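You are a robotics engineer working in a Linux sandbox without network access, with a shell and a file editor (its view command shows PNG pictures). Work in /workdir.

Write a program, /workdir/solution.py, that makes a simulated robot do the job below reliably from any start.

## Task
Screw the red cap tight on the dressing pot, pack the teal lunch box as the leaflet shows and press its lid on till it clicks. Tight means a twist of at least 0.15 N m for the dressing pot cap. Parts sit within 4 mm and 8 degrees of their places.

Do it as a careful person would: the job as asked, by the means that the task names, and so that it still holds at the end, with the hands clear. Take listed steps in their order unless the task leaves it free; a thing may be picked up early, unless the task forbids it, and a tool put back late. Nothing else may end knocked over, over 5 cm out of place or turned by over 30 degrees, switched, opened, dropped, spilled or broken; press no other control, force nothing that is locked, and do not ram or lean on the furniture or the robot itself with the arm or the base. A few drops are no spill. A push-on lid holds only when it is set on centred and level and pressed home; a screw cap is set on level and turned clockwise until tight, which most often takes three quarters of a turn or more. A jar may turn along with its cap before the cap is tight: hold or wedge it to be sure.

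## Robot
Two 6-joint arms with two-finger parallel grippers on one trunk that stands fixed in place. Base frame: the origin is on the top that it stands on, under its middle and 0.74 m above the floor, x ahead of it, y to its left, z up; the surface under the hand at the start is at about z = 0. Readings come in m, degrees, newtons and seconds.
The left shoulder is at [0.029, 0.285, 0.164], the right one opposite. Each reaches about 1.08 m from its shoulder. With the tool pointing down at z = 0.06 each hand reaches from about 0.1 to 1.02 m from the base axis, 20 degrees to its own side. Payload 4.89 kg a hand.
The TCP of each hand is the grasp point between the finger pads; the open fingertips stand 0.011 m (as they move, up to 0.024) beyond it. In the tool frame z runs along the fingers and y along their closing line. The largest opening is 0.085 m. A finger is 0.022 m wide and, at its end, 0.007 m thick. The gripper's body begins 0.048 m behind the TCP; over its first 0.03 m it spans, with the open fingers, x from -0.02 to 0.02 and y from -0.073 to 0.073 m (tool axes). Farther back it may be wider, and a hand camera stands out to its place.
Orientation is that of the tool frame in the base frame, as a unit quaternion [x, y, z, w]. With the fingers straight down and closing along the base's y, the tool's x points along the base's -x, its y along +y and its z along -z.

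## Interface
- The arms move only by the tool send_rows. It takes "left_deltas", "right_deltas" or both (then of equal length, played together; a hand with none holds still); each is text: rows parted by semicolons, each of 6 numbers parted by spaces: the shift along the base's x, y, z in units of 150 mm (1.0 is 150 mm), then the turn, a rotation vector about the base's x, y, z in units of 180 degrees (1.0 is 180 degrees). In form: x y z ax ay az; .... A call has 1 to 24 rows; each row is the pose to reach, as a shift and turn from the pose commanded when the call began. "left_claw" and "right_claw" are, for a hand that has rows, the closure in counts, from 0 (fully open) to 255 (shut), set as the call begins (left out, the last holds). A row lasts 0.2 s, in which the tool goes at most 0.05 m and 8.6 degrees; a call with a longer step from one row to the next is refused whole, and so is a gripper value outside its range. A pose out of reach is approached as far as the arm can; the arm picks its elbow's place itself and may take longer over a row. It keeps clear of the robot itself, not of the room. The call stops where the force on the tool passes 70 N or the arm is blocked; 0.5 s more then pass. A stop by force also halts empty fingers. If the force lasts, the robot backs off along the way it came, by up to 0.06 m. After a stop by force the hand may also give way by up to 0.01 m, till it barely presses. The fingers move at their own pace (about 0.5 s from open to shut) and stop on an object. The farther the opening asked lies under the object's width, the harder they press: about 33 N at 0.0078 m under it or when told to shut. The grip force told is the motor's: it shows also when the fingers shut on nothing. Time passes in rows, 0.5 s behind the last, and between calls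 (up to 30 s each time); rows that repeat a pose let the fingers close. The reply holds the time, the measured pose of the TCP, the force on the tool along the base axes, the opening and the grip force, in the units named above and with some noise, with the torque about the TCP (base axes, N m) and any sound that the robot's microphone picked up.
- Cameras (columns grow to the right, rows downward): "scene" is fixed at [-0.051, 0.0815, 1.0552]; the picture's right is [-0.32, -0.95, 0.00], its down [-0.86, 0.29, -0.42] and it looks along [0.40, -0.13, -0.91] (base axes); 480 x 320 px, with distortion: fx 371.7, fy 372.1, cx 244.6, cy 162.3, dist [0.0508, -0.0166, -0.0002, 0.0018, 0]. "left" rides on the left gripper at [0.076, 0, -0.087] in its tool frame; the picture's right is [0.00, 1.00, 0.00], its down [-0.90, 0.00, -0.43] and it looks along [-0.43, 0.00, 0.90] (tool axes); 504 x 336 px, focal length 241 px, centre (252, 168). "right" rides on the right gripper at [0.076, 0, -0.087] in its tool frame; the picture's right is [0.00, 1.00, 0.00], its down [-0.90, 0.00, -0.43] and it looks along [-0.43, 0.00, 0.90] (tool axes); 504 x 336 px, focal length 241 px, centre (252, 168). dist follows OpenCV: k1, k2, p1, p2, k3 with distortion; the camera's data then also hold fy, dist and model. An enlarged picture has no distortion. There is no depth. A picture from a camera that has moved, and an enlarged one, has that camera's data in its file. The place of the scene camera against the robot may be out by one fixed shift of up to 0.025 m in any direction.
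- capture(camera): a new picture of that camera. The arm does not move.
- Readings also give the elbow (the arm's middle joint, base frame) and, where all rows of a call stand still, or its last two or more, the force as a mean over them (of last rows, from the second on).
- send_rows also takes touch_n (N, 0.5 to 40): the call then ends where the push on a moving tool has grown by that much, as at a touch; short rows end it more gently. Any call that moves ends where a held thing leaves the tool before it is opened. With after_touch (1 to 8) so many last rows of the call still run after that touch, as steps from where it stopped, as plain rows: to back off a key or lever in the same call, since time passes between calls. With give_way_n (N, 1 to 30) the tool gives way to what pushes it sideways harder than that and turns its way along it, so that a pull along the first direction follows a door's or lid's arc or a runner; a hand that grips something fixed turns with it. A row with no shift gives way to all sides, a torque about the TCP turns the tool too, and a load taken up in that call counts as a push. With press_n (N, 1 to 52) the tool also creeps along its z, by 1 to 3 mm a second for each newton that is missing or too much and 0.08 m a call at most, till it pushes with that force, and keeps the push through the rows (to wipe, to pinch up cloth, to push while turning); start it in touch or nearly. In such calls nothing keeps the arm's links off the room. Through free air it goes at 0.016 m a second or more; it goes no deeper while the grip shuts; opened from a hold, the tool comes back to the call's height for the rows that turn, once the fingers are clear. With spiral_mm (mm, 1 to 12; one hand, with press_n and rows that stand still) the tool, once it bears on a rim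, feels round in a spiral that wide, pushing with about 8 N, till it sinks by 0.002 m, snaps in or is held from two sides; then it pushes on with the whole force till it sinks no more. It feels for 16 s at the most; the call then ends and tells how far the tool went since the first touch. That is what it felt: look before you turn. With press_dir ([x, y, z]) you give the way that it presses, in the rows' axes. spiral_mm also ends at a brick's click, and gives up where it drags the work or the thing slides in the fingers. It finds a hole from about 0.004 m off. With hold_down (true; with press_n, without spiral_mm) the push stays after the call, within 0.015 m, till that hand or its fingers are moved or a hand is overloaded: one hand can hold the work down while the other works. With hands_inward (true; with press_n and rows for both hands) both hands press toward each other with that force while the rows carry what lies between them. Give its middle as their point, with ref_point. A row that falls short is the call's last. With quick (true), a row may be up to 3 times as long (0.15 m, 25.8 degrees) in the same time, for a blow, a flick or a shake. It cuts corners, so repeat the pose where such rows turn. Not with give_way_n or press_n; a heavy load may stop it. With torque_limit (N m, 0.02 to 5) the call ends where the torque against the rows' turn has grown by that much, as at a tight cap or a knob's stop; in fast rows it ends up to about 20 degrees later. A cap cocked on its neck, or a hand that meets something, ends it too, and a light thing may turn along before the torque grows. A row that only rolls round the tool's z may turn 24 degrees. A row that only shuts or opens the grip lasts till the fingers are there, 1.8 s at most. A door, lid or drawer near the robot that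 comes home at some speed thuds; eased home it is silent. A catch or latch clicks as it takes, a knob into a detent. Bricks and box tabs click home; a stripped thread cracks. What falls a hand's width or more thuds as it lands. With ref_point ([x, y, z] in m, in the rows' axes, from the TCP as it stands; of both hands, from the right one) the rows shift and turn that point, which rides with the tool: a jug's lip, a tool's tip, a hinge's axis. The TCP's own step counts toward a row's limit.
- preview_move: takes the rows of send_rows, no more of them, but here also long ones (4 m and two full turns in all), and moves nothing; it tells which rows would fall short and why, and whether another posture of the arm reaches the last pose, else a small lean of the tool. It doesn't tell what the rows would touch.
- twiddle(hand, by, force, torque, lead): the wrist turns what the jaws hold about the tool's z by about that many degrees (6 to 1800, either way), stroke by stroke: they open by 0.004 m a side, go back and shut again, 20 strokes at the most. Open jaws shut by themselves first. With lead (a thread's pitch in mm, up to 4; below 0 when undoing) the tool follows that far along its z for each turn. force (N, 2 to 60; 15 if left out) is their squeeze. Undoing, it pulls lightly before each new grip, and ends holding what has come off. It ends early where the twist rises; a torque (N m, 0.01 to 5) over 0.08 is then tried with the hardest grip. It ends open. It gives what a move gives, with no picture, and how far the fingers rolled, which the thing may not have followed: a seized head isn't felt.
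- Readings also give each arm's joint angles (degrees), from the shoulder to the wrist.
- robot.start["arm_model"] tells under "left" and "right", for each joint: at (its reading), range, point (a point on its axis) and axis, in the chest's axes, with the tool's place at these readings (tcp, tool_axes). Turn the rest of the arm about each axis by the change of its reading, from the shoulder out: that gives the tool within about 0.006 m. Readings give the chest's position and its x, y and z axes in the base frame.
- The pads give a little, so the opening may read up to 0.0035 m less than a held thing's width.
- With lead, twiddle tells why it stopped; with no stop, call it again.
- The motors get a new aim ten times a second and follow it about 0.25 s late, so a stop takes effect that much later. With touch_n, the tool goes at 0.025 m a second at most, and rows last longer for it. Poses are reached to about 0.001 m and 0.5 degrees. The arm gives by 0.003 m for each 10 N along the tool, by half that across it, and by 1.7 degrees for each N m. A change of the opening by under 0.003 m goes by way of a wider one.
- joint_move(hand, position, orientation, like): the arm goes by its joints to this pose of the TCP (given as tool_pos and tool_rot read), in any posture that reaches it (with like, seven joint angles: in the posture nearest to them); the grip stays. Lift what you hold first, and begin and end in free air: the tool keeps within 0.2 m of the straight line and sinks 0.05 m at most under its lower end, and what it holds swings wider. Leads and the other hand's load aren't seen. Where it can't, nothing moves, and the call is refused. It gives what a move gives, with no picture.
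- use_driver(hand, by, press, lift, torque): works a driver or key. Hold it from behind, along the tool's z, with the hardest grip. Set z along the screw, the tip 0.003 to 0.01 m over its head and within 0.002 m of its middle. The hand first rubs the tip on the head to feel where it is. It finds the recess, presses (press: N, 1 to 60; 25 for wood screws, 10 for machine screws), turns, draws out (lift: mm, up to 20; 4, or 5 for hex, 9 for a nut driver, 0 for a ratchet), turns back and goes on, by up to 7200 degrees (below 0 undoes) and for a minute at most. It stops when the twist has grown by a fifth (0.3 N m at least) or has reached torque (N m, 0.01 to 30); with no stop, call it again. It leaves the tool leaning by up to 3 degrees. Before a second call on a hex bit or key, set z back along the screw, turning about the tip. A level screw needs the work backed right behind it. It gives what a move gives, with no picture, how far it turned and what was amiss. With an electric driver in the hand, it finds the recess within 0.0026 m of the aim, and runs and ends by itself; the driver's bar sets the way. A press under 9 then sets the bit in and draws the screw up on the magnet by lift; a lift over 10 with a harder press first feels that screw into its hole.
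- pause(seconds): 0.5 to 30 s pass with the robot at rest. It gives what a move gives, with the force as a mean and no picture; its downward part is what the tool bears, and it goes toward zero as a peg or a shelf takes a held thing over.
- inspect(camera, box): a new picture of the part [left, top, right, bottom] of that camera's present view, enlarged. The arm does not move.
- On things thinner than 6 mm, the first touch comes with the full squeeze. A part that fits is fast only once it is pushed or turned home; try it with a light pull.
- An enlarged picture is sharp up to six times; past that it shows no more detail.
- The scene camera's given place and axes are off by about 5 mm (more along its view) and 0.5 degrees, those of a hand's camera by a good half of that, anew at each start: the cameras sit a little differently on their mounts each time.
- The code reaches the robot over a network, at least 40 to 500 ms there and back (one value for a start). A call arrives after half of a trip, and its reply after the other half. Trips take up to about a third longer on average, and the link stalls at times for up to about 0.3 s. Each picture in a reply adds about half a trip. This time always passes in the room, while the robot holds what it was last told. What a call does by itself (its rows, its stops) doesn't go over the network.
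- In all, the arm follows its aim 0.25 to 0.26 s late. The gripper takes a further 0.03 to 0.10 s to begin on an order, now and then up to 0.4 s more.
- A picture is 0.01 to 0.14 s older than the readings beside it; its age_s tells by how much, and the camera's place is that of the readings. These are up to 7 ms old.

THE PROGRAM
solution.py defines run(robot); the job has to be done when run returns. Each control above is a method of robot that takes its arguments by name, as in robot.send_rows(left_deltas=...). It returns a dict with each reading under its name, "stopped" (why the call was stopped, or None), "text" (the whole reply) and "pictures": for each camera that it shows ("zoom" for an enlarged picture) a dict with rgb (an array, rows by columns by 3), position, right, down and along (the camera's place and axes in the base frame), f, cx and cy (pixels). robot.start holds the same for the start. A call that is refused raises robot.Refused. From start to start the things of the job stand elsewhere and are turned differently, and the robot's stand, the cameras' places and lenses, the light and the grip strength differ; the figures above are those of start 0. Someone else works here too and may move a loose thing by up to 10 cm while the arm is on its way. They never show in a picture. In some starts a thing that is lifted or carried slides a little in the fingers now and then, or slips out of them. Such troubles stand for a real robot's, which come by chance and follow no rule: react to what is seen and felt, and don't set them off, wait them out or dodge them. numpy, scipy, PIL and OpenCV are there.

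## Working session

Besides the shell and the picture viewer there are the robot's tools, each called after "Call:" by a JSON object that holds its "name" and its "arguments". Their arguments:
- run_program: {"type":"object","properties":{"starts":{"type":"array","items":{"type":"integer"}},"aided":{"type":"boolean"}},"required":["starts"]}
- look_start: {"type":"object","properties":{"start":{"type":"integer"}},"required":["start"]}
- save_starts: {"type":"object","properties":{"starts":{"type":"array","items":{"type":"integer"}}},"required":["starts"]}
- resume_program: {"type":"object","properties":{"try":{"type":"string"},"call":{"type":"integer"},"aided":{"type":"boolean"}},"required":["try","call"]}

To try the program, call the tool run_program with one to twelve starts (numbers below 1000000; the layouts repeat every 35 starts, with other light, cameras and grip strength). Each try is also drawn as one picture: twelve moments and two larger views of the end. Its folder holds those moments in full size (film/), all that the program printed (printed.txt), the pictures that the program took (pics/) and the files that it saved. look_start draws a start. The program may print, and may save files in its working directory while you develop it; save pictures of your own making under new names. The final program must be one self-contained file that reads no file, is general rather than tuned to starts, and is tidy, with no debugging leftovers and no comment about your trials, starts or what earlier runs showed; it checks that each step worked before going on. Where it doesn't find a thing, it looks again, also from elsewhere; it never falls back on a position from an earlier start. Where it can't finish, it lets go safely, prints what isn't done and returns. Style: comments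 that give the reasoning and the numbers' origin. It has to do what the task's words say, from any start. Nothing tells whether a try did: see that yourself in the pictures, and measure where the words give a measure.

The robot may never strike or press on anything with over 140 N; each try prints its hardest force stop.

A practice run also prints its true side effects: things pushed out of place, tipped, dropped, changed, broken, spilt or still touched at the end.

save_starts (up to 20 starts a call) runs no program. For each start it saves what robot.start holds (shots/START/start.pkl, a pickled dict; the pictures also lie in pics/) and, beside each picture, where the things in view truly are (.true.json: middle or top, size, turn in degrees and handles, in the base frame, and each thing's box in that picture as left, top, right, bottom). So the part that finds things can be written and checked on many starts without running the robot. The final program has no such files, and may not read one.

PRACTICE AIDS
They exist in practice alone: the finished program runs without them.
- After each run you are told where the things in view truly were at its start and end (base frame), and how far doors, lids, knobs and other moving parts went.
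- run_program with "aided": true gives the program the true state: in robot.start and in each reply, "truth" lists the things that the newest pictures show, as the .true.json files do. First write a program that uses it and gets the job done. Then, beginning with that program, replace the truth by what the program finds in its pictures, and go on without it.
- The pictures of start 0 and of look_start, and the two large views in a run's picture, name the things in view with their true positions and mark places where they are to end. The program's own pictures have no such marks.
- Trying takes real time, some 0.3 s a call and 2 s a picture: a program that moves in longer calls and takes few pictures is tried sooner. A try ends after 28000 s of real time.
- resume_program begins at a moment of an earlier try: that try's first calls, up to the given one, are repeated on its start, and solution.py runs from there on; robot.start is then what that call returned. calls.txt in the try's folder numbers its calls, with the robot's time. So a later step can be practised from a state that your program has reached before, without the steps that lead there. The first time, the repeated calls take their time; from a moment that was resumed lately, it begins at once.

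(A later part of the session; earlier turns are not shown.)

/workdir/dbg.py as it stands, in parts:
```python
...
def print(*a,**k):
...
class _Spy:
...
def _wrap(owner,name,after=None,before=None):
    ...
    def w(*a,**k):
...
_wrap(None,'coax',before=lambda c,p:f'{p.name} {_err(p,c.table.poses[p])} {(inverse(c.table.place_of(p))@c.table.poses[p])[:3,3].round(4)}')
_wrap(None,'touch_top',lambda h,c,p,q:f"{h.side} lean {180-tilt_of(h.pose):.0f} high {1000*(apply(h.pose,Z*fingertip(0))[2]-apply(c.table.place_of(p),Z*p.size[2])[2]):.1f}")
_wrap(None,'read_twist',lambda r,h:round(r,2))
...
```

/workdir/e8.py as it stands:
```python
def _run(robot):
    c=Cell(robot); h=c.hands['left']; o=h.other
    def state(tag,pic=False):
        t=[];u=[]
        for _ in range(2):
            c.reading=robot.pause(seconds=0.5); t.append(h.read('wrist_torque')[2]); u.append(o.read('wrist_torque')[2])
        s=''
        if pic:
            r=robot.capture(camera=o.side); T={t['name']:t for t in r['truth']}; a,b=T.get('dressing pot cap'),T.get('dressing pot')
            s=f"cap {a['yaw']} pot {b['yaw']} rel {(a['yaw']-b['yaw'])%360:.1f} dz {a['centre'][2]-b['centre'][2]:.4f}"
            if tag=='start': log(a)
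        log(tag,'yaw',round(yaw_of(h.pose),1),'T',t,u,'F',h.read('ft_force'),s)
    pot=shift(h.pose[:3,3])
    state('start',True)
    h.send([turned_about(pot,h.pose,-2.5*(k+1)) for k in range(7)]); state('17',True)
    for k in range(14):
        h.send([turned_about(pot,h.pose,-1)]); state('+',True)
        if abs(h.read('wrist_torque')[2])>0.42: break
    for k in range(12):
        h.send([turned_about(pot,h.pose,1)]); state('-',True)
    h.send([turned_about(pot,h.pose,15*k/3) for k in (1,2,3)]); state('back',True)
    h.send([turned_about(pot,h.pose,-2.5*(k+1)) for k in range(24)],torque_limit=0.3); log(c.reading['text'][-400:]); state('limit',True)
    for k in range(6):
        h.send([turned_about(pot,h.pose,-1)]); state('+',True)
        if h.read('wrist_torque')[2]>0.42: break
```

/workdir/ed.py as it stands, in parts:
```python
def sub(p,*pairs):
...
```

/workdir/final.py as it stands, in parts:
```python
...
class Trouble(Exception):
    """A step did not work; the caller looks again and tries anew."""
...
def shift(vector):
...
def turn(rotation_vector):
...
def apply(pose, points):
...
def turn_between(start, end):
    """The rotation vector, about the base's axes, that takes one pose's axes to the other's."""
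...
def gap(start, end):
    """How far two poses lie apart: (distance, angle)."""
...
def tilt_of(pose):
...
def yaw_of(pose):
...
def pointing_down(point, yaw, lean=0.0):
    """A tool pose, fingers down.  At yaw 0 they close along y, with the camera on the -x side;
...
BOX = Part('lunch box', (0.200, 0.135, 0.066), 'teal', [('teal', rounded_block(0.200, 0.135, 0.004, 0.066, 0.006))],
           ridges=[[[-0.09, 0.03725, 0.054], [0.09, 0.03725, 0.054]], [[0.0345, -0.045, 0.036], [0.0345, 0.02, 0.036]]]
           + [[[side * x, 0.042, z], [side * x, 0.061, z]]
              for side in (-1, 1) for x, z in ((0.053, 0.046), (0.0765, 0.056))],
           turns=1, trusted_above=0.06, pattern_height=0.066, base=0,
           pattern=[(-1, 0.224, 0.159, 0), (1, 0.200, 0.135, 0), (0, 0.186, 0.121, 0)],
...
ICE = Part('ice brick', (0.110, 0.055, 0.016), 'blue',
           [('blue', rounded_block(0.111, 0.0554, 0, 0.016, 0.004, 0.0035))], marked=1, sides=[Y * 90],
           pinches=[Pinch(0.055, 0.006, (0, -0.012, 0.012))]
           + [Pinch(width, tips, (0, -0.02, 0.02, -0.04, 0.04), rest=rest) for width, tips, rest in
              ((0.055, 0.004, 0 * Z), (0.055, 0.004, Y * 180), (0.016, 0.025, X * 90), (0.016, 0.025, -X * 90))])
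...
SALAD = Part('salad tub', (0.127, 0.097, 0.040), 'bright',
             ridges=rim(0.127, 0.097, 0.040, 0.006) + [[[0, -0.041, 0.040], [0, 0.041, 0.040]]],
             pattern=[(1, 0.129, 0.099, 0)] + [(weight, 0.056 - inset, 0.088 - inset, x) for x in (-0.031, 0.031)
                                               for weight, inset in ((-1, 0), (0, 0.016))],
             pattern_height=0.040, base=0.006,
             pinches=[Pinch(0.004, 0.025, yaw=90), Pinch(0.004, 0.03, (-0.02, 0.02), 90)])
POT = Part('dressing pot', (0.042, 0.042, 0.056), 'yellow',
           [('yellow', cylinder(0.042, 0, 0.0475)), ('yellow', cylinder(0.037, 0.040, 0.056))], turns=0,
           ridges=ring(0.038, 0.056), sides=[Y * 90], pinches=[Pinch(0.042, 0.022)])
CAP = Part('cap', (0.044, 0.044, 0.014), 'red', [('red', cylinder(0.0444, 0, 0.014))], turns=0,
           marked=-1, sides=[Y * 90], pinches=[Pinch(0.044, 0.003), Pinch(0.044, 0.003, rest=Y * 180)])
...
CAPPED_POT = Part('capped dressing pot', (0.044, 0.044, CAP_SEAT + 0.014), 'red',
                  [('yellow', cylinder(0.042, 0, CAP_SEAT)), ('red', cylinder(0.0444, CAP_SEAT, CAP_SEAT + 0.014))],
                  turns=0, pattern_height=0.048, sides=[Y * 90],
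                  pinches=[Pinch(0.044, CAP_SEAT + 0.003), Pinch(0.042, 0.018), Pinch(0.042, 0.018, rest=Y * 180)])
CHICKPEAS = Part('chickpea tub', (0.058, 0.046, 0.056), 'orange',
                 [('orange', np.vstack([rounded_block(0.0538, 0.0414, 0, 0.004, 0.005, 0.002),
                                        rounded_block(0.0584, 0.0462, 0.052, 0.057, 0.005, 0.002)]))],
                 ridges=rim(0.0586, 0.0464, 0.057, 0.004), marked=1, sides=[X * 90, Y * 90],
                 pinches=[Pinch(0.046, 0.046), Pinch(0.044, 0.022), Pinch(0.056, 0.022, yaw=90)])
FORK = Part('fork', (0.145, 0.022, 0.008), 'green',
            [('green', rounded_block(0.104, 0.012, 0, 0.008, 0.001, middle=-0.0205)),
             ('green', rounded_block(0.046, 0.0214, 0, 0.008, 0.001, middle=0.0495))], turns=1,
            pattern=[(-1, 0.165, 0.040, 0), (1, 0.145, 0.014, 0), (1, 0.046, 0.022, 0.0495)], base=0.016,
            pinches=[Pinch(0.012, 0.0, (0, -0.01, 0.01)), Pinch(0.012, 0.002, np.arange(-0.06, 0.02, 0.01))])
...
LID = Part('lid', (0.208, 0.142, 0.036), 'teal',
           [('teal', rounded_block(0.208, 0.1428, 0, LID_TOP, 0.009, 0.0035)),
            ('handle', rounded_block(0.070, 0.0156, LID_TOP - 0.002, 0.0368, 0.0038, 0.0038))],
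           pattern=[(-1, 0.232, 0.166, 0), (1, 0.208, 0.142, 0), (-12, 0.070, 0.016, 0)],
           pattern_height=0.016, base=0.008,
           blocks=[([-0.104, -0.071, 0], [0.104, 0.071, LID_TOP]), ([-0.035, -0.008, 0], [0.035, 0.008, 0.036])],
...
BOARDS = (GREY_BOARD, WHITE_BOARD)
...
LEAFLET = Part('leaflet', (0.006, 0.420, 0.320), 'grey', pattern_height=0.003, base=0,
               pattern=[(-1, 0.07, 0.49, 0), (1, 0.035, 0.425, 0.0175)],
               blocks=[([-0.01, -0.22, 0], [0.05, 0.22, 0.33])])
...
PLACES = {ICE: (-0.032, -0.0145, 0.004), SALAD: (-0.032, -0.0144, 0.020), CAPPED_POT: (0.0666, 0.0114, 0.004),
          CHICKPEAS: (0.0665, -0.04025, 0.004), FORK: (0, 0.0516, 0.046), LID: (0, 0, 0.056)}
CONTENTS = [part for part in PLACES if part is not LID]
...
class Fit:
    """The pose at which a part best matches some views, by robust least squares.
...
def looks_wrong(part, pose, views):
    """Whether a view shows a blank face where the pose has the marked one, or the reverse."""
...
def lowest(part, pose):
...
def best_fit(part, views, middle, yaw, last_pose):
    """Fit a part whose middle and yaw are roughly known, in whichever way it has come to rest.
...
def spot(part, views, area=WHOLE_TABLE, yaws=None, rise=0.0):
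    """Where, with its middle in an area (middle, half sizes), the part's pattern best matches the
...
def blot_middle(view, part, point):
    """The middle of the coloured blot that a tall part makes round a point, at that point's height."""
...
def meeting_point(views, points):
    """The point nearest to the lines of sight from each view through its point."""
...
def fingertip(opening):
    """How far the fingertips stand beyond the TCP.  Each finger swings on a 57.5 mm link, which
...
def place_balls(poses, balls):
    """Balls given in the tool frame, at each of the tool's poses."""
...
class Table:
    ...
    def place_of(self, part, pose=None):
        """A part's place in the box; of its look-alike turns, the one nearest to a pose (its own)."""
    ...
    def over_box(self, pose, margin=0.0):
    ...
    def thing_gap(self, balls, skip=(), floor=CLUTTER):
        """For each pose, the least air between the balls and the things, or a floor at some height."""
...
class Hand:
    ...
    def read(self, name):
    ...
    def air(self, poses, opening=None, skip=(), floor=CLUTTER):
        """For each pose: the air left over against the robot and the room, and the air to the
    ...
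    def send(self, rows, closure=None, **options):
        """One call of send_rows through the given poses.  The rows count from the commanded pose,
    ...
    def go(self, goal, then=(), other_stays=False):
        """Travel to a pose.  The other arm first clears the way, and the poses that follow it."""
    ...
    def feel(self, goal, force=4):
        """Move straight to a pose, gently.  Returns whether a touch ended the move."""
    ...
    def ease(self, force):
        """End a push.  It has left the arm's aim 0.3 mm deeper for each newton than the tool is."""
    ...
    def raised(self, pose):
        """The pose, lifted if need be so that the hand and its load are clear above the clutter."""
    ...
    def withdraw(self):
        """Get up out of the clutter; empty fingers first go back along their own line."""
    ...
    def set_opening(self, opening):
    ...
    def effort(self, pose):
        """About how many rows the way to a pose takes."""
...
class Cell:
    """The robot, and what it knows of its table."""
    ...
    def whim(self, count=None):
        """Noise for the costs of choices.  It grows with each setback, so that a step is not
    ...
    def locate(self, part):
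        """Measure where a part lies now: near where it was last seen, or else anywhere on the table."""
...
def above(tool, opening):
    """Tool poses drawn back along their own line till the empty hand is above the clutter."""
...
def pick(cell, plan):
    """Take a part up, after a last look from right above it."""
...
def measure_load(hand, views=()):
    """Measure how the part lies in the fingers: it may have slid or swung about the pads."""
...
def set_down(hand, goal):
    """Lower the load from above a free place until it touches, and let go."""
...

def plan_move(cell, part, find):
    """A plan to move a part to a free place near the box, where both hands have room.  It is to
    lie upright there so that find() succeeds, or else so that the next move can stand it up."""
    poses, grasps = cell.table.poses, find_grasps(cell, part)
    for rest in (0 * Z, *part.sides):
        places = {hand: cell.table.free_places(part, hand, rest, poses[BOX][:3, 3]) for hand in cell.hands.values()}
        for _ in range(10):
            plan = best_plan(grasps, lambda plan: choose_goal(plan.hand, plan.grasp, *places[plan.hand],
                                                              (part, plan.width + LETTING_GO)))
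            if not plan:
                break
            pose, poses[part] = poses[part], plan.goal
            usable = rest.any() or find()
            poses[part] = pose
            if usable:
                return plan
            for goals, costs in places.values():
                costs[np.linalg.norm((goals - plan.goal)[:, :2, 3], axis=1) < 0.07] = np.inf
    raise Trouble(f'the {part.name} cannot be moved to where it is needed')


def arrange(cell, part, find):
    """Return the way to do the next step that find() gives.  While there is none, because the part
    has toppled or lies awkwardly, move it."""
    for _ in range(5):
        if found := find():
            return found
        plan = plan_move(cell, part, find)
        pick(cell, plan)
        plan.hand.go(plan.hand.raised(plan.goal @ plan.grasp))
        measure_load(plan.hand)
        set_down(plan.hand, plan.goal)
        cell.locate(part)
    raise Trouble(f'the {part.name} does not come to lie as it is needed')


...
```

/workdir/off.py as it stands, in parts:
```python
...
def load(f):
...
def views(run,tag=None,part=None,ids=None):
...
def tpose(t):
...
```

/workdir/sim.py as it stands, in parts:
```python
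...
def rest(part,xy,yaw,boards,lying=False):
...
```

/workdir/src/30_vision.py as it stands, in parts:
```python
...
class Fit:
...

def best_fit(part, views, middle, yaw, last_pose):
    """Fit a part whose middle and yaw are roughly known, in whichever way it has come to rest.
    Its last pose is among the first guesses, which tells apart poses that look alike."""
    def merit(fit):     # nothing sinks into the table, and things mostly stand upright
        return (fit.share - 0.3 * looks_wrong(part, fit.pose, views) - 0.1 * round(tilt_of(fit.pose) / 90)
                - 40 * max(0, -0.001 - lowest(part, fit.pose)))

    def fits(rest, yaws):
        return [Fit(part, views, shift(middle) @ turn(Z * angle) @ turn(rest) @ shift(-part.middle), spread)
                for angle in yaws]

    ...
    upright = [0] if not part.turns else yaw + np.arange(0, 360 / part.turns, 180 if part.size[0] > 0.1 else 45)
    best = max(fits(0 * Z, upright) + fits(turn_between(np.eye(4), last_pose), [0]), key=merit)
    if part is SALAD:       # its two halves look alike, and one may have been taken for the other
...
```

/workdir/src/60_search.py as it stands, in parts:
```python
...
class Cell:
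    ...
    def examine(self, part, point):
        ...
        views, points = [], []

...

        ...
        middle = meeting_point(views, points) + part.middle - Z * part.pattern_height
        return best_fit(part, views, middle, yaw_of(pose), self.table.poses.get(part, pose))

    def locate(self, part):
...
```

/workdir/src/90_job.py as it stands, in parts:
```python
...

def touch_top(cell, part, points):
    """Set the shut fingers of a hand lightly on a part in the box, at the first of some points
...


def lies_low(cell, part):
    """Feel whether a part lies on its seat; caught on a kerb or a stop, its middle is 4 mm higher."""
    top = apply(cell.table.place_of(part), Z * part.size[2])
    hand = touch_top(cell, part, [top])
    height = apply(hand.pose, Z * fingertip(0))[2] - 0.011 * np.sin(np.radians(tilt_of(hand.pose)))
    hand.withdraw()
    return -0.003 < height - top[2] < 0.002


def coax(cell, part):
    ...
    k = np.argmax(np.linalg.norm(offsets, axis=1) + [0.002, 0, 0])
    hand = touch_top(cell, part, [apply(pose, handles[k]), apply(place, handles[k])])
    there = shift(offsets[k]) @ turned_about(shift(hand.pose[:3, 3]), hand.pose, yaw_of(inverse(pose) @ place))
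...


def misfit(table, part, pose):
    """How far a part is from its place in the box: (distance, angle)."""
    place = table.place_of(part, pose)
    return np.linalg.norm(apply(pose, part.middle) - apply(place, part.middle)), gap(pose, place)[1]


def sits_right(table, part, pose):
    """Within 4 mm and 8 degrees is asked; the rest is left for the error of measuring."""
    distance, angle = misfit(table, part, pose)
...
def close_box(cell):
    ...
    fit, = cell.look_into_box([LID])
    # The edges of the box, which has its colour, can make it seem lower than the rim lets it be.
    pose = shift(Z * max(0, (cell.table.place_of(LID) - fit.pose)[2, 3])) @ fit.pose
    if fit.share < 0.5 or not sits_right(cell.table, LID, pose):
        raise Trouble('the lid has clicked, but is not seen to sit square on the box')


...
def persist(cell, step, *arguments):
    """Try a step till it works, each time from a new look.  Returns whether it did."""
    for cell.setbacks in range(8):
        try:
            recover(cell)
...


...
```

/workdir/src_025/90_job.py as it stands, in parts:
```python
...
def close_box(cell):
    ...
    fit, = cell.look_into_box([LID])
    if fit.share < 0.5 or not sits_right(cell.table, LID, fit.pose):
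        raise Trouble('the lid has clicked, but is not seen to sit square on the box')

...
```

```bash
cd /workdir; export OMP_NUM_THREADS=1 OPENBLAS_NUM_THREADS=1; sed -n 1,148p src/30_vision.py; cat src/35_spot.py; python t_v.py "031_start44:115:chickpea tub" "031_start44:116:" "031_start44:117:chickpea tub" "031_start44:118:" "031_start44:119:chickpea tub" "031_start44:121:chickpea tub" "031_start44:123:chickpea tub" "031_start42:153:chickpea tub"
```

```text
# ---------------------------------------------------------------------------------------------
# Seeing

PICTURE_SIZE = np.array([504, 336])
FOCAL_LENGTH = 240.9
# The stated place of a hand camera in the tool frame; its axes are right, down and along.
CAMERA = np.array([[0, -0.9027, -0.4303, 0.076], [1, 0, 0, 0], [0, -0.4303, 0.9027, -0.087], [0, 0, 0, 1]])
# A line of sight 12 degrees above the picture's middle passes well clear of the fingers.
SIGHT = CAMERA[:3, :3] @ [0, -np.sin(np.radians(12)), np.cos(np.radians(12))]

# Each camera's colour cast is taken out by bringing the table's wood to this mix of red, green
# and blue.  Wood then has a hue of about 33 degrees and a saturation under 0.55.
WOOD = np.array([1.23, 1.0, 0.71], np.float32)
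# colour: the least saturation at each of some hues.  Light from the wood pulls the hue of a shaded
# side toward the wood's own, and takes the saturation out of blue.
COLOURS = {'red': {-16: 0.42, 8: 0.42, 19: 0.64}, 'orange': {13: 0.58, 26: 0.58, 31: 0.63},
           'yellow': {32: 0.76, 37: 0.66, 46: 0.55, 68: 0.55}, 'green': {70: 0.33, 126: 0.33},
           'teal': {147: 0.24, 185: 0.24, 200: 0.30}, 'blue': {203: 0.30, 212: 0.22, 240: 0.18}}


def ramp(values, middle, width):
    return np.clip((values - middle) / width + 0.5, 0, 1)


def colour_share(rgb, colour):
    """From 0 to 1: how surely each pixel has the colour."""
    if colour == 'handle':
        return 1 - colour_share(rgb, 'teal')
    hue, saturation, value = np.moveaxis(cv2.cvtColor(rgb, cv2.COLOR_RGB2HSV), -1, 0)
    if colour == 'bright':      # cream stands out most in blue
        light = np.log(rgb[..., 2] + 10)
        return ramp(light - cv2.GaussianBlur(light, (0, 0), 6), 0, 0.8)
    if colour == 'grey':        # here wood counts against it, and other colours may lie on top
        wood = ramp(14 - np.abs(hue - 32), 0, 4) * ramp(saturation, 0.31, 0.06)
        return (1 + ramp(-saturation, -0.28, 0.08) - wood) / 2
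    hue, hues = (hue + 60) % 360 - 60, list(COLOURS[colour])
    least = np.interp(hue, hues, list(COLOURS[colour].values())).astype(np.float32)
    if colour == 'yellow':      # in bright light its red and green are cut off, and it turns pale
        least -= 0.45 * ramp(hue, 48, 8) * ramp(value, 170, 60)
    return ramp(np.minimum(hue - hues[0], hues[-1] - hue), 0, 4) * ramp(saturation, least, 0.14) * ramp(value, 16, 12)


def wood_balance(rgb):
    """Gains for a camera, from a picture whose middle shows mostly table."""
    rgb = rgb[:, 110:-110].astype(np.float32)
    hue, saturation, value = np.moveaxis(cv2.cvtColor(rgb, cv2.COLOR_RGB2HSV), -1, 0)
    wood = rgb[(hue > 10) & (hue < 60) & (saturation > 0.25) & (value > 50) & (value < 250)]
    if len(wood) < 1000:
        raise Trouble('the table is not in view')
    return WOOD / np.median(wood / wood[:, 1:2], axis=0)


class View:
    """A picture of a hand camera, with the camera's pose and what may have been in its way."""

    def __init__(self, hand, picture=None):
        self.hand = hand
        self.stated = hand.pose @ CAMERA
        self.focal, self.centre = FOCAL_LENGTH, PICTURE_SIZE / 2
        if picture is None:
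            return
        # The picture's axes have more digits than the tool's reading, but its position is a
        # millimetre or two off, while the tool's is true.
        self.stated[:3, :3] = np.array([picture['right'], picture['down'], picture['along']]).T
        self.stated[:3, 3] = hand.pose[:3, 3] - (self.stated @ inverse(CAMERA))[:3, :3] @ -CAMERA[:3, 3]
        self.focal, self.centre = picture['f'], np.array([picture['cx'], picture['cy']]) - 0.5
        if hand.gains is None:
            hand.gains = wood_balance(picture['rgb'])
        self.rgb = cv2.GaussianBlur(picture['rgb'].astype(np.float32), (0, 0), 0.6) * hand.gains
        self.rgb = self.rgb.clip(0, 255 * hand.gains.min())      # what was cut off stays white
        links = np.vstack([MAST] + [arm_foot_balls(h.side) for h in (hand, hand.other)]
                          + [h.balls(h.pose[None], bare=True)[0] for h in (hand, hand.other)])
        self.links = links[np.linalg.norm(links[:, :3] - self.stated[:3, 3], axis=1) > links[:, 3] + 0.02]
        self.things = {part: pose for part, pose in hand.cell.table.poses.items() if part not in BOARDS}
        self.things.update({h.load: h.pose @ h.load_pose for h in (hand, hand.other) if h.load})

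    @property
    def camera(self):
        return self.stated @ self.hand.mount

    def project(self, points):
        local = apply(inverse(self.camera), points)
        return local[..., :2] / np.maximum(local[..., 2:], 1e-3) * self.focal + self.centre

    def pixel_size(self, points):
        return apply(inverse(self.camera), points)[..., 2] / self.focal

    def shows(self, points, border=3):
        """Whether points lie in the picture and not behind a part of the robot."""
        pixels = self.project(points)
        inside = ((pixels > border) & (pixels < PICTURE_SIZE - 1 - border)).all(-1)
        rays, links = points[inside] - self.camera[:3, 3], self.links[:, :3] - self.camera[:3, 3]
        length = np.linalg.norm(rays, axis=1, keepdims=True)
        along = np.clip((rays / length) @ links.T, 0, length)
        squares = (links ** 2).sum(1) - 2 * along * ((rays / length) @ links.T) + along ** 2
        inside[inside] = (squares > (self.links[:, 3] + 0.0015) ** 2).all(1)
        return inside

    def crosses(self, things, points, reach=1.0, margin=0.0):
        """Whether the lines of sight to points, lengthened by a factor, pass through known things."""
        crossed = np.zeros(len(points), bool)
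        for part in things:
            to_part = inverse(self.things[part])
            eye = apply(to_part, self.camera[:3, 3])
            bounds = ((part.blocks + [[-margin], [margin]])[:, :, None] - eye) / (apply(to_part, points) - eye + 1e-12)
            enter, leave = bounds.min(1).max(-1), bounds.max(1).min(-1)
            crossed |= ((enter < leave) & (enter < reach) & (leave > 0)).any(0)
        return crossed

    def sample(self, pixels, image=None):
        pixels = pixels.clip(-10, 1000).astype(np.float32)
        return cv2.remap(self.rgb if image is None else image, pixels[..., 0], pixels[..., 1],
                         cv2.INTER_LINEAR, borderMode=cv2.BORDER_REPLICATE)


def outline_points(view, part, pose):
    """For each piece: its colour, points on its outline (part frame) and the outward directions."""
    hulls = []
    for _, points in part.pieces:
        pixels = view.project(apply(pose, points))
        order = cv2.convexHull(pixels.astype(np.float32), returnPoints=False)[:, 0]
        hulls.append((points[order], pixels[order]))
    for (colour, _), (points, pixels) in zip(part.pieces, hulls):
        sides = np.roll(pixels, -1, 0) - pixels
        ends = np.append(0, np.cumsum(np.linalg.norm(sides, axis=1)))
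        spots = np.linspace(0, ends[-1], int(np.clip(ends[-1] / 4, 16, 120)), endpoint=False)
        side = np.searchsorted(ends, spots, side='right') - 1
        share = ((spots - ends[side]) / np.diff(ends)[side])[:, None]
        spots = points[side] * (1 - share) + np.roll(points, -1, 0)[side] * share
        outward = unit(sides[side][:, ::-1] * [1, -1])
        keep = spots[:, 2] > part.trusted_above
        for (other_colour, _), (_, other) in zip(part.pieces, hulls):
            if other is not pixels and colour != 'handle' and other_colour != 'handle':
                keep &= [cv2.pointPolygonTest(other.astype(np.float32), tuple(pixel), True) < -1
                         for pixel in view.project(apply(pose, spots))]
        yield colour, spots[keep], outward[keep]


def find_steps(view, colour, pixels, outward, size, reach, any_edge):
    """Along each outward line, where the colour ends: (offset in pixels, whether it was found).
    Glare and deep shade wipe colours out; with any_edge, a sharp change of any kind then counts."""
    glint = int(np.clip(0.005 / size, 3, 16))       # samples, of half a pixel, in 2.5 mm
    count = 2 * int(np.ceil(reach))
    offsets = np.arange(-count - 8 - glint, count + 9 + glint) / 2
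    lines = view.sample(pixels[:, None] + offsets[:, None] * outward[:, None])
    shares = colour_share(lines, colour)
    if colour != 'handle':
        # A rounded edge glints white; a thin bright line right beyond the colour belongs to it.


# ---------------------------------------------------------------------------------------------
# Spotting things in wide pictures

GRID = 0.0025       # the step of the maps of the table that are searched
WHOLE_TABLE = ([0.32, 0.0], [0.36, 0.70])       # middle and half sizes, from the mast to the window


def colour_map(views, colour, points, covers):
    """The colour's share at a level grid of points; its mean share where no view shows them."""
    total, count = np.zeros(points.shape[:2], np.float32), np.zeros(points.shape[:2], np.float32)
    coarse = points[2::4, 2::4].reshape(-1, 3)
    for view in views:
        shown = view.shows(coarse) & ~view.crosses(view.things.keys() & covers, coarse, np.inf, 0.01)
        shown = np.kron(shown.reshape(len(points) // 4, -1), np.ones((4, 4), np.float32))
        total += shown * view.sample(view.project(points), colour_share(view.rgb, colour))
        count += shown
    return (total - count * total.sum() / max(count.sum(), 1)) / np.maximum(count, 1)


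def spot(part, views, area=WHOLE_TABLE, yaws=None, rise=0.0):
    """Where, with its middle in an area (middle, half sizes), the part's pattern best matches the
    views: three times (score up to 1, level pose).  It is looked for a rise above its usual base."""
    reach = int(max(np.hypot(length + 2 * abs(x), width) for _, length, width, x in part.pattern) / 2 / GRID) + 1
    counts = (np.array(area[1]) / GRID + reach).astype(int) // 2 * 2 + 2
    height = part.base + rise + part.pattern_height
    grid = np.stack(np.meshgrid(*[np.arange(-n, n) * GRID for n in counts], indexing='ij'), -1)
    # The leaflet has pictures of all the parts, and the box and its lid are of one colour.
    lid_on_box = LID in views[0].things and views[0].things[LID][2, 3] > 0.03
    covers = ({LEAFLET, BOX, LID} if part.colour == 'teal' and not lid_on_box else {LEAFLET}) - {part}
    shares = colour_map(views, part.colour, np.insert(grid + area[0], 2, height, axis=2), covers)
    if yaws is None:
        yaws = np.arange(0, 360 / part.turns, 6 if part.size[0] > 0.1 else 15) if part.turns else [0]
    offsets = np.stack(np.meshgrid(*[np.arange(-reach, reach + 1) * GRID] * 2, indexing='ij'), -1)
    scores = []
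    for yaw in yaws:
        local = offsets @ turn(Z * yaw)[:2, :2]
        weights = np.zeros(local.shape[:2])
        for weight, length, width, x in part.pattern:
            inside = ramp((np.array([length, width]) / 2 - np.abs(local - [x, 0])).min(-1), 0, GRID)
            weights += inside * (weight - weights)
        weights /= np.where(weights > 0, weights.clip(0).sum(), (-weights).clip(0).sum())
        scores.append(cv2.filter2D(shares, -1, weights, borderType=cv2.BORDER_CONSTANT))
    best, turned = np.max(scores, 0), np.argmax(scores, 0)
    best[(np.abs(grid) > area[1]).any(-1)] = -1
    found = []
    for _ in range(3):
        cell = np.unravel_index(best.argmax(), best.shape)
        found.append((best[cell], shift([*(grid[cell] + area[0]), part.base + rise]) @ turn(Z * yaws[turned[cell]])))
        best[np.linalg.norm(grid - grid[cell], axis=-1) < 0.05] = -1
    return found


def blot_middle(view, part, point):
    """The middle of the coloured blot that a tall part makes round a point, at that point's height."""
    rows, columns = np.indices(view.rgb.shape[:2])
    column, row = view.project(point)
    near = np.hypot(columns - column, rows - row) < 1.6 * part.radius / view.pixel_size(point)
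    mask = near & (np.max([colour_share(view.rgb, colour) for colour, _ in part.pieces], 0) > 0.5)
    labels, count = ndimage.label(ndimage.binary_dilation(ndimage.binary_opening(mask), iterations=2))
    if not count:
        return point
    blot = np.argwhere(labels == 1 + np.bincount(labels.ravel())[1:].argmax())[:, ::-1]
    moments = cv2.moments(cv2.convexHull(blot.astype(np.int32)))
    pixel = np.array([moments['m10'], moments['m01']]) / moments['m00']
    ray = view.camera[:3, :3] @ np.append((pixel - view.centre) / view.focal, 1)
    return view.camera[:3, 3] + ray * (point[2] - view.camera[2, 3]) / ray[2]


def meeting_point(views, points):
    """The point nearest to the lines of sight from each view through its point."""
    eyes = [view.camera[:3, 3] for view in views]
    across = [np.eye(3) - np.outer(unit(point - eye), unit(point - eye)) for point, eye in zip(points, eyes)]
    return np.linalg.solve(sum(across), sum(plane @ eye for plane, eye in zip(across, eyes)))


031_start44:115:chickpea tub look_into_box 0.72 [99]
031_start44:117:chickpea tub examine 0.8 [150]
031_start44:119:chickpea tub examine 0.84 [83]
031_start44:121:chickpea tub examine 0.69 [107]
031_start44:123:chickpea tub examine 0.79 [56]
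031_start42:153:chickpea tub examine 0.99 [117]
```

View /workdir/v/m.png

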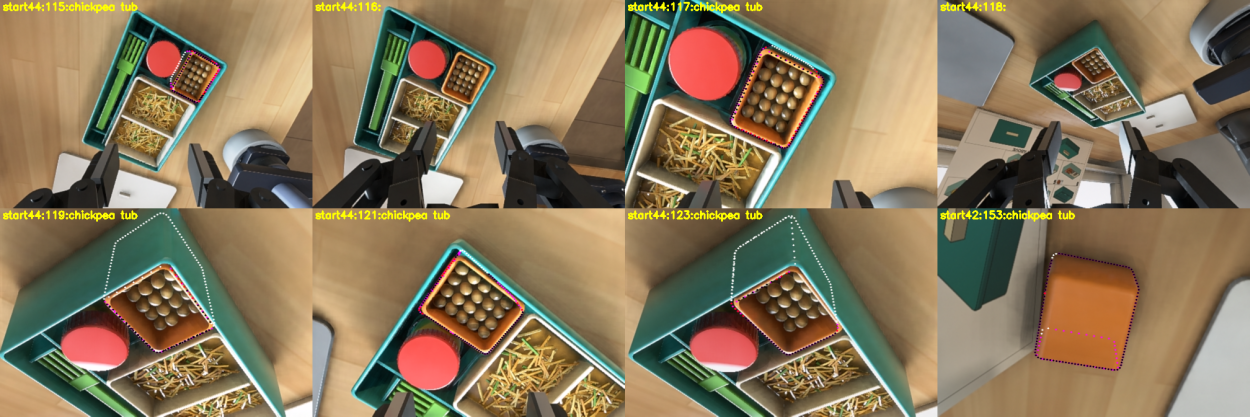

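```bash
cd /workdir; export OMP_NUM_THREADS=1 OPENBLAS_NUM_THREADS=1; cat > t_44.py <<'E'
exec(open('off.py').read())
for ids in ([116,117,118,119],[120,121,122,123]):
    V=views('031_start44',ids=ids); part=CHICKPEAS; t=tpose(V[-1].truth['chickpea tub']); point=apply(t,part.middle); pts=[]
    for wide,reach in zip(V[::2],(0.13,0.05)):
        score,pose=max((spot(part,[wide],(point[:2],[reach,reach]),rise=r)[0] for r in (0,0.04)),key=lambda f:f[0])
        point=blot_middle(wide,part,apply(pose,Z*part.pattern_height)); pts.append(point)
    Z_=V[1::2]; middle=meeting_point(Z_,pts)+part.middle-Z*part.pattern_height
    print('middle err',(middle-apply(t,part.middle)).round(4))
    for name,g in (('true',t),('mid',shift(middle-apply(t,part.middle))@t)):
        f=Fit(part,Z_,g); print(name,f.shares.round(2),f.tried,np.round(gap(f.pose,t),4),looks_wrong(part,f.pose,Z_),round(lowest(part,f.pose),4))
    f=best_fit(part,Z_,middle,yaw_of(pose),V[1].things[part]); print('best',f.shares.round(2),f.tried,np.round(gap(f.pose,t),4))
E
python t_44.py; cat t_ex.py
```

```text
middle err [ 0.0002 -0.0041  0.0347]
true [0.85 0.85] [149  92] [0.0022 1.6227] False 0.002
mid [0.43 0.12] [162 114] [0.0197 9.5951] False 0.0168
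best [0.56 0.84] [66 57] [  0.0413 179.854 ]
middle err [-0.0003 -0.0039  0.0337]
true [0.96 0.73] [141  96] [0.0013 1.7003] False 0.002
mid [0.39 0.21] [142 117] [ 0.0283 16.7863] False 0.0204
best [0.8  0.86] [93 44] [ 0.0412 93.2332]
exec(open('off.py').read())
import os
parts=[BYNAME[n] for n in sys.argv[1].split(',')]; runs=sys.argv[2:] or sorted(glob.glob('runs/018*'))
ims=[];lab=[]
for p in parts:
    E=[];t0=time.time()
    for r in runs:
        V=views(r,'examine',p); k=0
        while k+3<len(V):
            w=V[k:k+4]
            if w[1].focal<245 and p.size[0]<0.1: k+=1; continue
            k+=4; t=w[3].truth.get(TN[p])
            if not t or 'start35' in r and p in(ICE,SALAD): continue
            pts=[];sc=[]
            for v in w[::2]:
                s,pose=spot(p,[v],(t['centre'][:2],[0.1,0.1]))[0]; pts.append(apply(pose,Z*p.pattern_height)); sc.append(s)
                if p.sides: pts[-1]=blot_middle(v,p,pts[-1])
            mid=meeting_point(w[1::2],pts)+p.middle-Z*p.pattern_height
            f=best_fit(p,w[1::2],mid,yaw_of(pose)); free=Fit(p,w[1::2],f.pose,FREE,NEAR_REACH); per=360/p.turns if p.turns else 1e-9
            e=(apply(f.pose,p.middle)-t['centre'])*1000; ef=(apply(free.pose,p.middle)-t['centre'])*1000
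            row=[*e,tilt_of(f.pose)-t['tilt'],(yaw_of(f.pose)-t['yaw']+per/2)%per-per/2,ef[2],tilt_of(free.pose)-t['tilt'],f.share,f.shares.min(),min(sc),np.linalg.norm(mid-t['centre'])*1000]; E.append(row)
            if abs(e).max()>1.5 or abs(row[3])>2.5 or abs(row[4])>2 or f.share<0.68:
                print('  ',r[-7:],w[0].id,t['tilt'],np.round(row,2)); ims+=[draw(v,p,f.pose) for v in w[1::2]]; lab+=[r[-7:]]*2
    E=np.array(E); print(p.name,len(E),'med',np.median(E,0).round(2),'mad',np.median(abs(E-np.median(E,0)),0).round(2),'min',E[:,7:10].min(0).round(2),f'{(time.time()-t0)/len(E):.1f}s')
if ims: mont(ims[:12],'v/m.png',4,0.75,lab)
```

```bash
cd /workdir; rm -rf src_031; cp -r src src_031; cat ed.py; cat > p1.py <<'E'
from ed import sub
sub('30_vision.py','''def best_fit(part, views, middle, yaw, last_pose):
    """Fit a part whose middle and yaw are roughly known, in whichever way it has come to rest.
    Its last pose is among the first guesses, which tells apart poses that look alike."""''',
'''def best_fit(part, views, middle, yaw, likely):
    """Fit a part whose middle and yaw are roughly known, in whichever way it has come to rest.
    Some likely poses are among the first guesses, which tells apart poses that look alike."""''',
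'''fits(turn_between(np.eye(4), last_pose), [0]), key=merit)''','''[Fit(part, views, pose, spread) for pose in likely], key=merit)''')
sub('60_search.py','''        return best_fit(part, views, middle, yaw_of(pose), self.table.poses.get(part, pose))
''','''        last = self.table.poses.get(part, pose)
        likely = [shift(middle - apply(last, part.middle)) @ last]
        if part in PLACES and self.table.over_box(pose):    # in its cell only its top shows, so it seems too high
            likely.append(self.table.place_of(part, pose))
        return best_fit(part, views, middle, yaw_of(pose), likely)
''')
sub('90_job.py','''    """How far a part is from its place in the box: (distance, angle)."""
    place = table.place_of(part, pose)
    return np.linalg.norm(apply(pose, part.middle) - apply(place, part.middle)), gap(pose, place)[1]
''','''    """How far a part is from its place in the box: (distance, angle)."""
    place = table.place_of(part, pose)
    offset = apply(pose, part.middle) - apply(place, part.middle)
    if part is not FORK:        # only the fork can sink below its place; of the others, that is misread
        offset[2] = max(offset[2], 0)
    return np.linalg.norm(offset), gap(pose, place)[1]
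''','''    # The edges of the box, which has its colour, can make it seem lower than the rim lets it be.
    pose = shift(Z * max(0, (cell.table.place_of(LID) - fit.pose)[2, 3])) @ fit.pose
    if fit.share < 0.5 or not sits_right(cell.table, LID, pose):''','''    if fit.share < 0.5 or not sits_right(cell.table, LID, fit.pose):''',
'in range(8):\n        try:','in range(12):\n        try:')
E
python p1.py; grep -n "setbacks" src/*.py
```

```text
def sub(p,*pairs):
    p='/workdir/src/'+p; s=open(p).read()
    for a,b in zip(pairs[::2],pairs[1::2]):
        assert s.count(a)==1,(p,a,s.count(a)); s=s.replace(a,b)
    open(p,'w').write(s)
src/60_search.py:18:        self.setbacks = 0
src/60_search.py:24:        return self.dice.normal(0, 1e-6 + 2.0 * min(self.setbacks, 3), count)
src/60_search.py:48:                hand.go(pointing_down(point * MIRROR[side] + Z * 0.02 * self.setbacks, yaw * MIRROR[side][1], lean))
src/70_handle.py:36:    daring = not leans and cell.setbacks > 1        # then shallow and tight grasps are tried too
src/70_handle.py:105:    if hand.feel(tool, 5) and gap(hand.pose, tool)[0] > (0.007 if cell.setbacks > 2 else 0.003):
src/90_job.py:206:    if cell.setbacks:
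src/90_job.py:213:    elif cell.setbacks > 1 or not sits_right(table, part, pose):
src/90_job.py:222:    if cell.setbacks:
src/90_job.py:249:    if cell.setbacks:       # if it lies on the box, it comes off again: it may have disturbed the parts
src/90_job.py:309:    for cell.setbacks in range(12):
```

```bash
cd /workdir; cat > p2.py <<'E'
from ed import sub
s=open('src/90_job.py').read()
a=s.index('def touch_top('); b=s.index('def lies_low(')
open('src/90_job.py','w').write(s[:a]+s[b:])
sub('90_job.py','''    top = apply(cell.table.place_of(part), Z * part.size[2])
    hand = touch_top(cell, part, [top])
    height = apply(hand.pose, Z * fingertip(0))[2] - 0.011 * np.sin(np.radians(tilt_of(hand.pose)))
    hand.withdraw()
    return -0.003 < height - top[2] < 0.002
''','''    hand, height = touch_top(cell, part, [apply(cell.table.place_of(part), Z * part.size[2])])
    hand.withdraw()
    return -0.003 < height < 0.002
''','''    hand = touch_top(cell, part, [apply(pose''','''    hand, _ = touch_top(cell, part, [apply(pose''')
sub('70_handle.py','''def plan_move(cell, part, find):
    """A plan to move a part to a free place near the box, where both hands have room.  It is to
    lie upright there so that find() succeeds, or else so that the next move can stand it up."""''',
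'''def touch_top(cell, part, points, leans=(0, -15, 15)):
    """Set the shut fingers of a hand lightly on a part, at the first of some points that it has
    to be able to reach.  Returns the hand, and how far above that point its fingertips stopped."""
    options = []
    for hand, yaw, lean in itertools.product(cell.hands.values(), range(0, 360, 90), leans):
        tools = np.array([pointing_down(point, yaw_of(cell.table.poses[BOX]) + yaw, lean) for point in points])
        tools = tools @ shift(-Z * fingertip(0))
        body, things = hand.air(np.concatenate([tools, above(tools, 0)]), 0, (part,), 0)
        if body.min() > 0:
            cost = hand.effort(tools[0]) + abs(lean) - 8000 * min(things.min(), 0.004) + cell.whim()
            options.append((cost, hand, tools[0]))
    if not options:
        raise Trouble(f'no hand can reach the {part.name}')
    _, hand, tool = min(options, key=lambda option: option[0])
    hand.set_opening(0)
    hand.go(above(tool[None], 0)[0], then=[tool])
    hand.feel(shift(-Z * 0.008) @ tool, 3)
    return hand, apply(hand.pose, Z * fingertip(0))[2] - 0.011 * np.sin(np.radians(tilt_of(hand.pose))) - points[0][2]


def draw_clear(cell, part):
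    """Where the fingers cannot get round a part, draw it out under their tips: away from its
    neighbours, and toward the middle of the table."""
    table, pose = cell.table, cell.table.poses[part]
    top = np.append(apply(pose, part.middle)[:2], apply(pose, part.hull)[:, 2].max())
    moves = np.array([apply(turn(Z * bearing), X * 0.05) for bearing in range(0, 360, 20)])
    ways = [place_balls(np.array([shift(move * share) @ pose for move in moves]), part.balls) for share in (0.3, 0.6, 1)]
    free = np.min([table.thing_gap(balls, (part,), -1) for balls in ways], 0) > -0.003     # it may begin in touch
    if table.over_box(pose) or not free.any():
        raise Trouble(f'the {part.name} cannot be moved to where it is needed')
    costs = (100 * np.linalg.norm(top + moves - (table.landmark - X * 0.2), axis=1) + cell.whim(len(moves)) / 3
             - 200 * np.minimum(table.thing_gap(ways[-1], (part, *BOARDS), -1), 0.04))
    move = moves[free][costs[free].argmin()]
    hand, height = touch_top(cell, part, [top, top + move], (0, -15, 15, -30, 30))
    if abs(height) > 0.005:
        raise Trouble(f'the fingertips find no hold on the {part.name}')
    hand.send([shift(move * share) @ hand.pose for share in np.linspace(0, 1, 24)], press_n=5, press_dir=[0, 0, -1])
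    hand.ease(5)
    hand.withdraw()


def plan_move(cell, part, find):
    """A plan to move a part to a free place near the box, where both hands have room, or None.  It
    is to lie upright there so that find() succeeds, or else so that the next move can stand it up."""''',
'''[:, :2, 3], axis=1) < 0.07] = np.inf
    raise Trouble(f'the {part.name} cannot be moved to where it is needed')
''','''[:, :2, 3], axis=1) < 0.07] = np.inf
    return None
''','''        plan = plan_move(cell, part, find)
        pick(cell, plan)
        plan.hand.go(plan.hand.raised(plan.goal @ plan.grasp))
        measure_load(plan.hand)
        set_down(plan.hand, plan.goal)
        cell.locate(part)
''','''        if plan := plan_move(cell, part, find):
            pick(cell, plan)
            plan.hand.go(plan.hand.raised(plan.goal @ plan.grasp))
            measure_load(plan.hand)
            set_down(plan.hand, plan.goal)
        else:
            draw_clear(cell, part)
        cell.locate(part)
''')
E
python p2.py
python - <<'E'
s=open('/workdir/dbg.py').read()
a=s.index("_wrap(None,'touch_top'"); b=s.index('\n',a)
s=s[:a]+'''_wrap(None,'touch_top',lambda r,c,p,*q:f"{r[0].side} lean {180-tilt_of(r[0].pose):.0f} high {1000*r[1]:.1f}")\n_wrap(None,'draw_clear',before=lambda c,p:p.name)'''+s[b:]
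open('/workdir/dbg.py','w').write(s)
E
cat > mkres.py <<'E'
# mkres.py RUN CALL FIRSTSTEP [packed names]  -> e_res.py: sets the state from the run's views and goes on with the job
import sys,pickle,numpy as np
run,call,first=sys.argv[1],int(sys.argv[2]),int(sys.argv[3])
D=pickle.load(open(f'runs/{run}/views.pkl','rb')); V=[v for v in D['views'] if v['call']<=call]; v=V[-1]
gains={s:[w['gains'] for w in V if w['side']==s][-1].tolist() for s in('left','right')}
boards={n:v['truth'][t] for n,t in (('grey board','grey lunch box board'),('white board','white lunch box board'))}
open('e_res.py','w').write(f'''
def _resume(robot):
    cell=Cell(robot); P={{p.name:p for p in (BOX,ICE,SALAD,POT,CAP,CAPPED_POT,CHICKPEAS,FORK,LID,LEAFLET,*BOARDS)}}
    cell.table.poses={{P[k]:np.array(t) for k,t in { {k:t.tolist() for k,t in v['things'].items()} }.items()}}
    for k,(c,yaw) in { {k:(t['centre'],t['yaw']) for k,t in boards.items()} }.items(): cell.table.poses[P[k]]=shift([c[0],c[1],0])@turn(Z*(yaw+90))
    for s,m in { {s:m.tolist() for s,m in D['mounts'].items()} }.items(): cell.hands[s].mount=np.array(m); cell.hands[s].gains=np.array({gains}[s],np.float32)
    steps = [('find the parts', Cell.explore), ('screw the cap tight', cap_pot)]
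    steps += [(f'pack the {{part.name}}', pack, part) for part in CONTENTS]
    steps += [('check the packing', check_packing), ('press the lid on', close_box)]
    cell.cap_is_tight={first}>1; cell.table.packed=set(CONTENTS[:max(0,{first}-2)]); steps=steps[{first}:]
    while steps and persist(cell, *steps[0][1:]): steps.pop(0)
    print('left',steps)
_run=_resume
''')
E
python mkres.py 031_start42 416 5; sh mk.sh e_res.py; python -m pyflakes final.py 2>/dev/null; awk 'length>120' final.py; python -c "import ast;ast.parse(open('solution.py').read())"
```

```text
2158 final.py
    ways = [place_balls(np.array([shift(move * share) @ pose for move in moves]), part.balls) for share in (0.3, 0.6, 1)]
```

```bash
cd /workdir; python - <<'E'
from ed import sub
sub('70_handle.py','''    ways = [place_balls(np.array([shift(move * share) @ pose for move in moves]), part.balls) for share in (0.3, 0.6, 1)]
''','''    ways = [place_balls(np.array([shift(move * share) for move in moves]) @ pose, part.balls)
            for share in (0.3, 0.6, 1)]
''')
E
sh mk.sh e_res.py
```

```text
2159 final.py
```

Call:
{"name": "resume_program", "arguments": {"try": "031_start42", "call": 416, "aided": true}}

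```text
start 42: the program ran to its end; ended at 1256 s after 336 calls; force stops 0; side effects: none; picture: runs/032_start42/film.png
truly, at the start (base frame, m): teal lunch box middle [0.281, -0.066, 0.033], turned -86.0 degrees; ice brick middle [0.11, 0.086, 0.014], turned 172.0 degrees; salad tub middle [0.396, 0.216, 0.027], turned -69.0 degrees; chickpea tub middle [0.208, -0.494, 0.032], turned 111.0 degrees; dressing pot middle [0.244, -0.287, 0.036], turned 41.0 degrees; lunch fork middle [0.233, 0.168, 0.02], turned -91.0 degrees; dressing pot cap middle [0.036, -0.19, 0.007], turned 29.0 degrees; lunch box lid middle [0.404, -0.331, 0.026], turned 82.0 degrees; lunch box leaflet middle [0.609, -0.062, 0.133], turned -90.0 degrees; grey lunch box board middle [0.356, -0.365, 0.004], turned -90.0 degrees
truly, at the end (base frame, m): teal lunch box middle [0.282, -0.065, 0.033], turned -86.0 degrees; salad tub middle [0.265, -0.033, 0.04], turned 94.0 degrees; chickpea tub middle [0.247, -0.135, 0.032], turned -85.0 degrees; dressing pot middle [0.298, -0.13, 0.032], turned -135.0 degrees; lunch fork middle [0.333, -0.061, 0.05], turned -86.0 degrees; dressing pot cap middle [0.298, -0.13, 0.058], turned 154.0 degrees; lunch box lid middle [0.282, -0.065, 0.074], turned -86.0 degrees; grey lunch box board middle [0.356, -0.365, 0.004], turned -90.0 degrees; white lunch box board middle [0.27, 0.167, 0.008], turned -91.0 degrees; lunch box leaflet middle [0.609, -0.062, 0.133], turned -90.0 degrees
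Setback: the fingers met something on their way to the chickpea tub.
Setback: the chickpea tub does not lie in the fingers as it should.
Setback: the chickpea tub slipped out of the fingers.
Setback: the chickpea tub slipped out of the fingers.
Setback: the fork does not sit in its place.
left []
real 840 cpu 96 calls 336 pics 94
```

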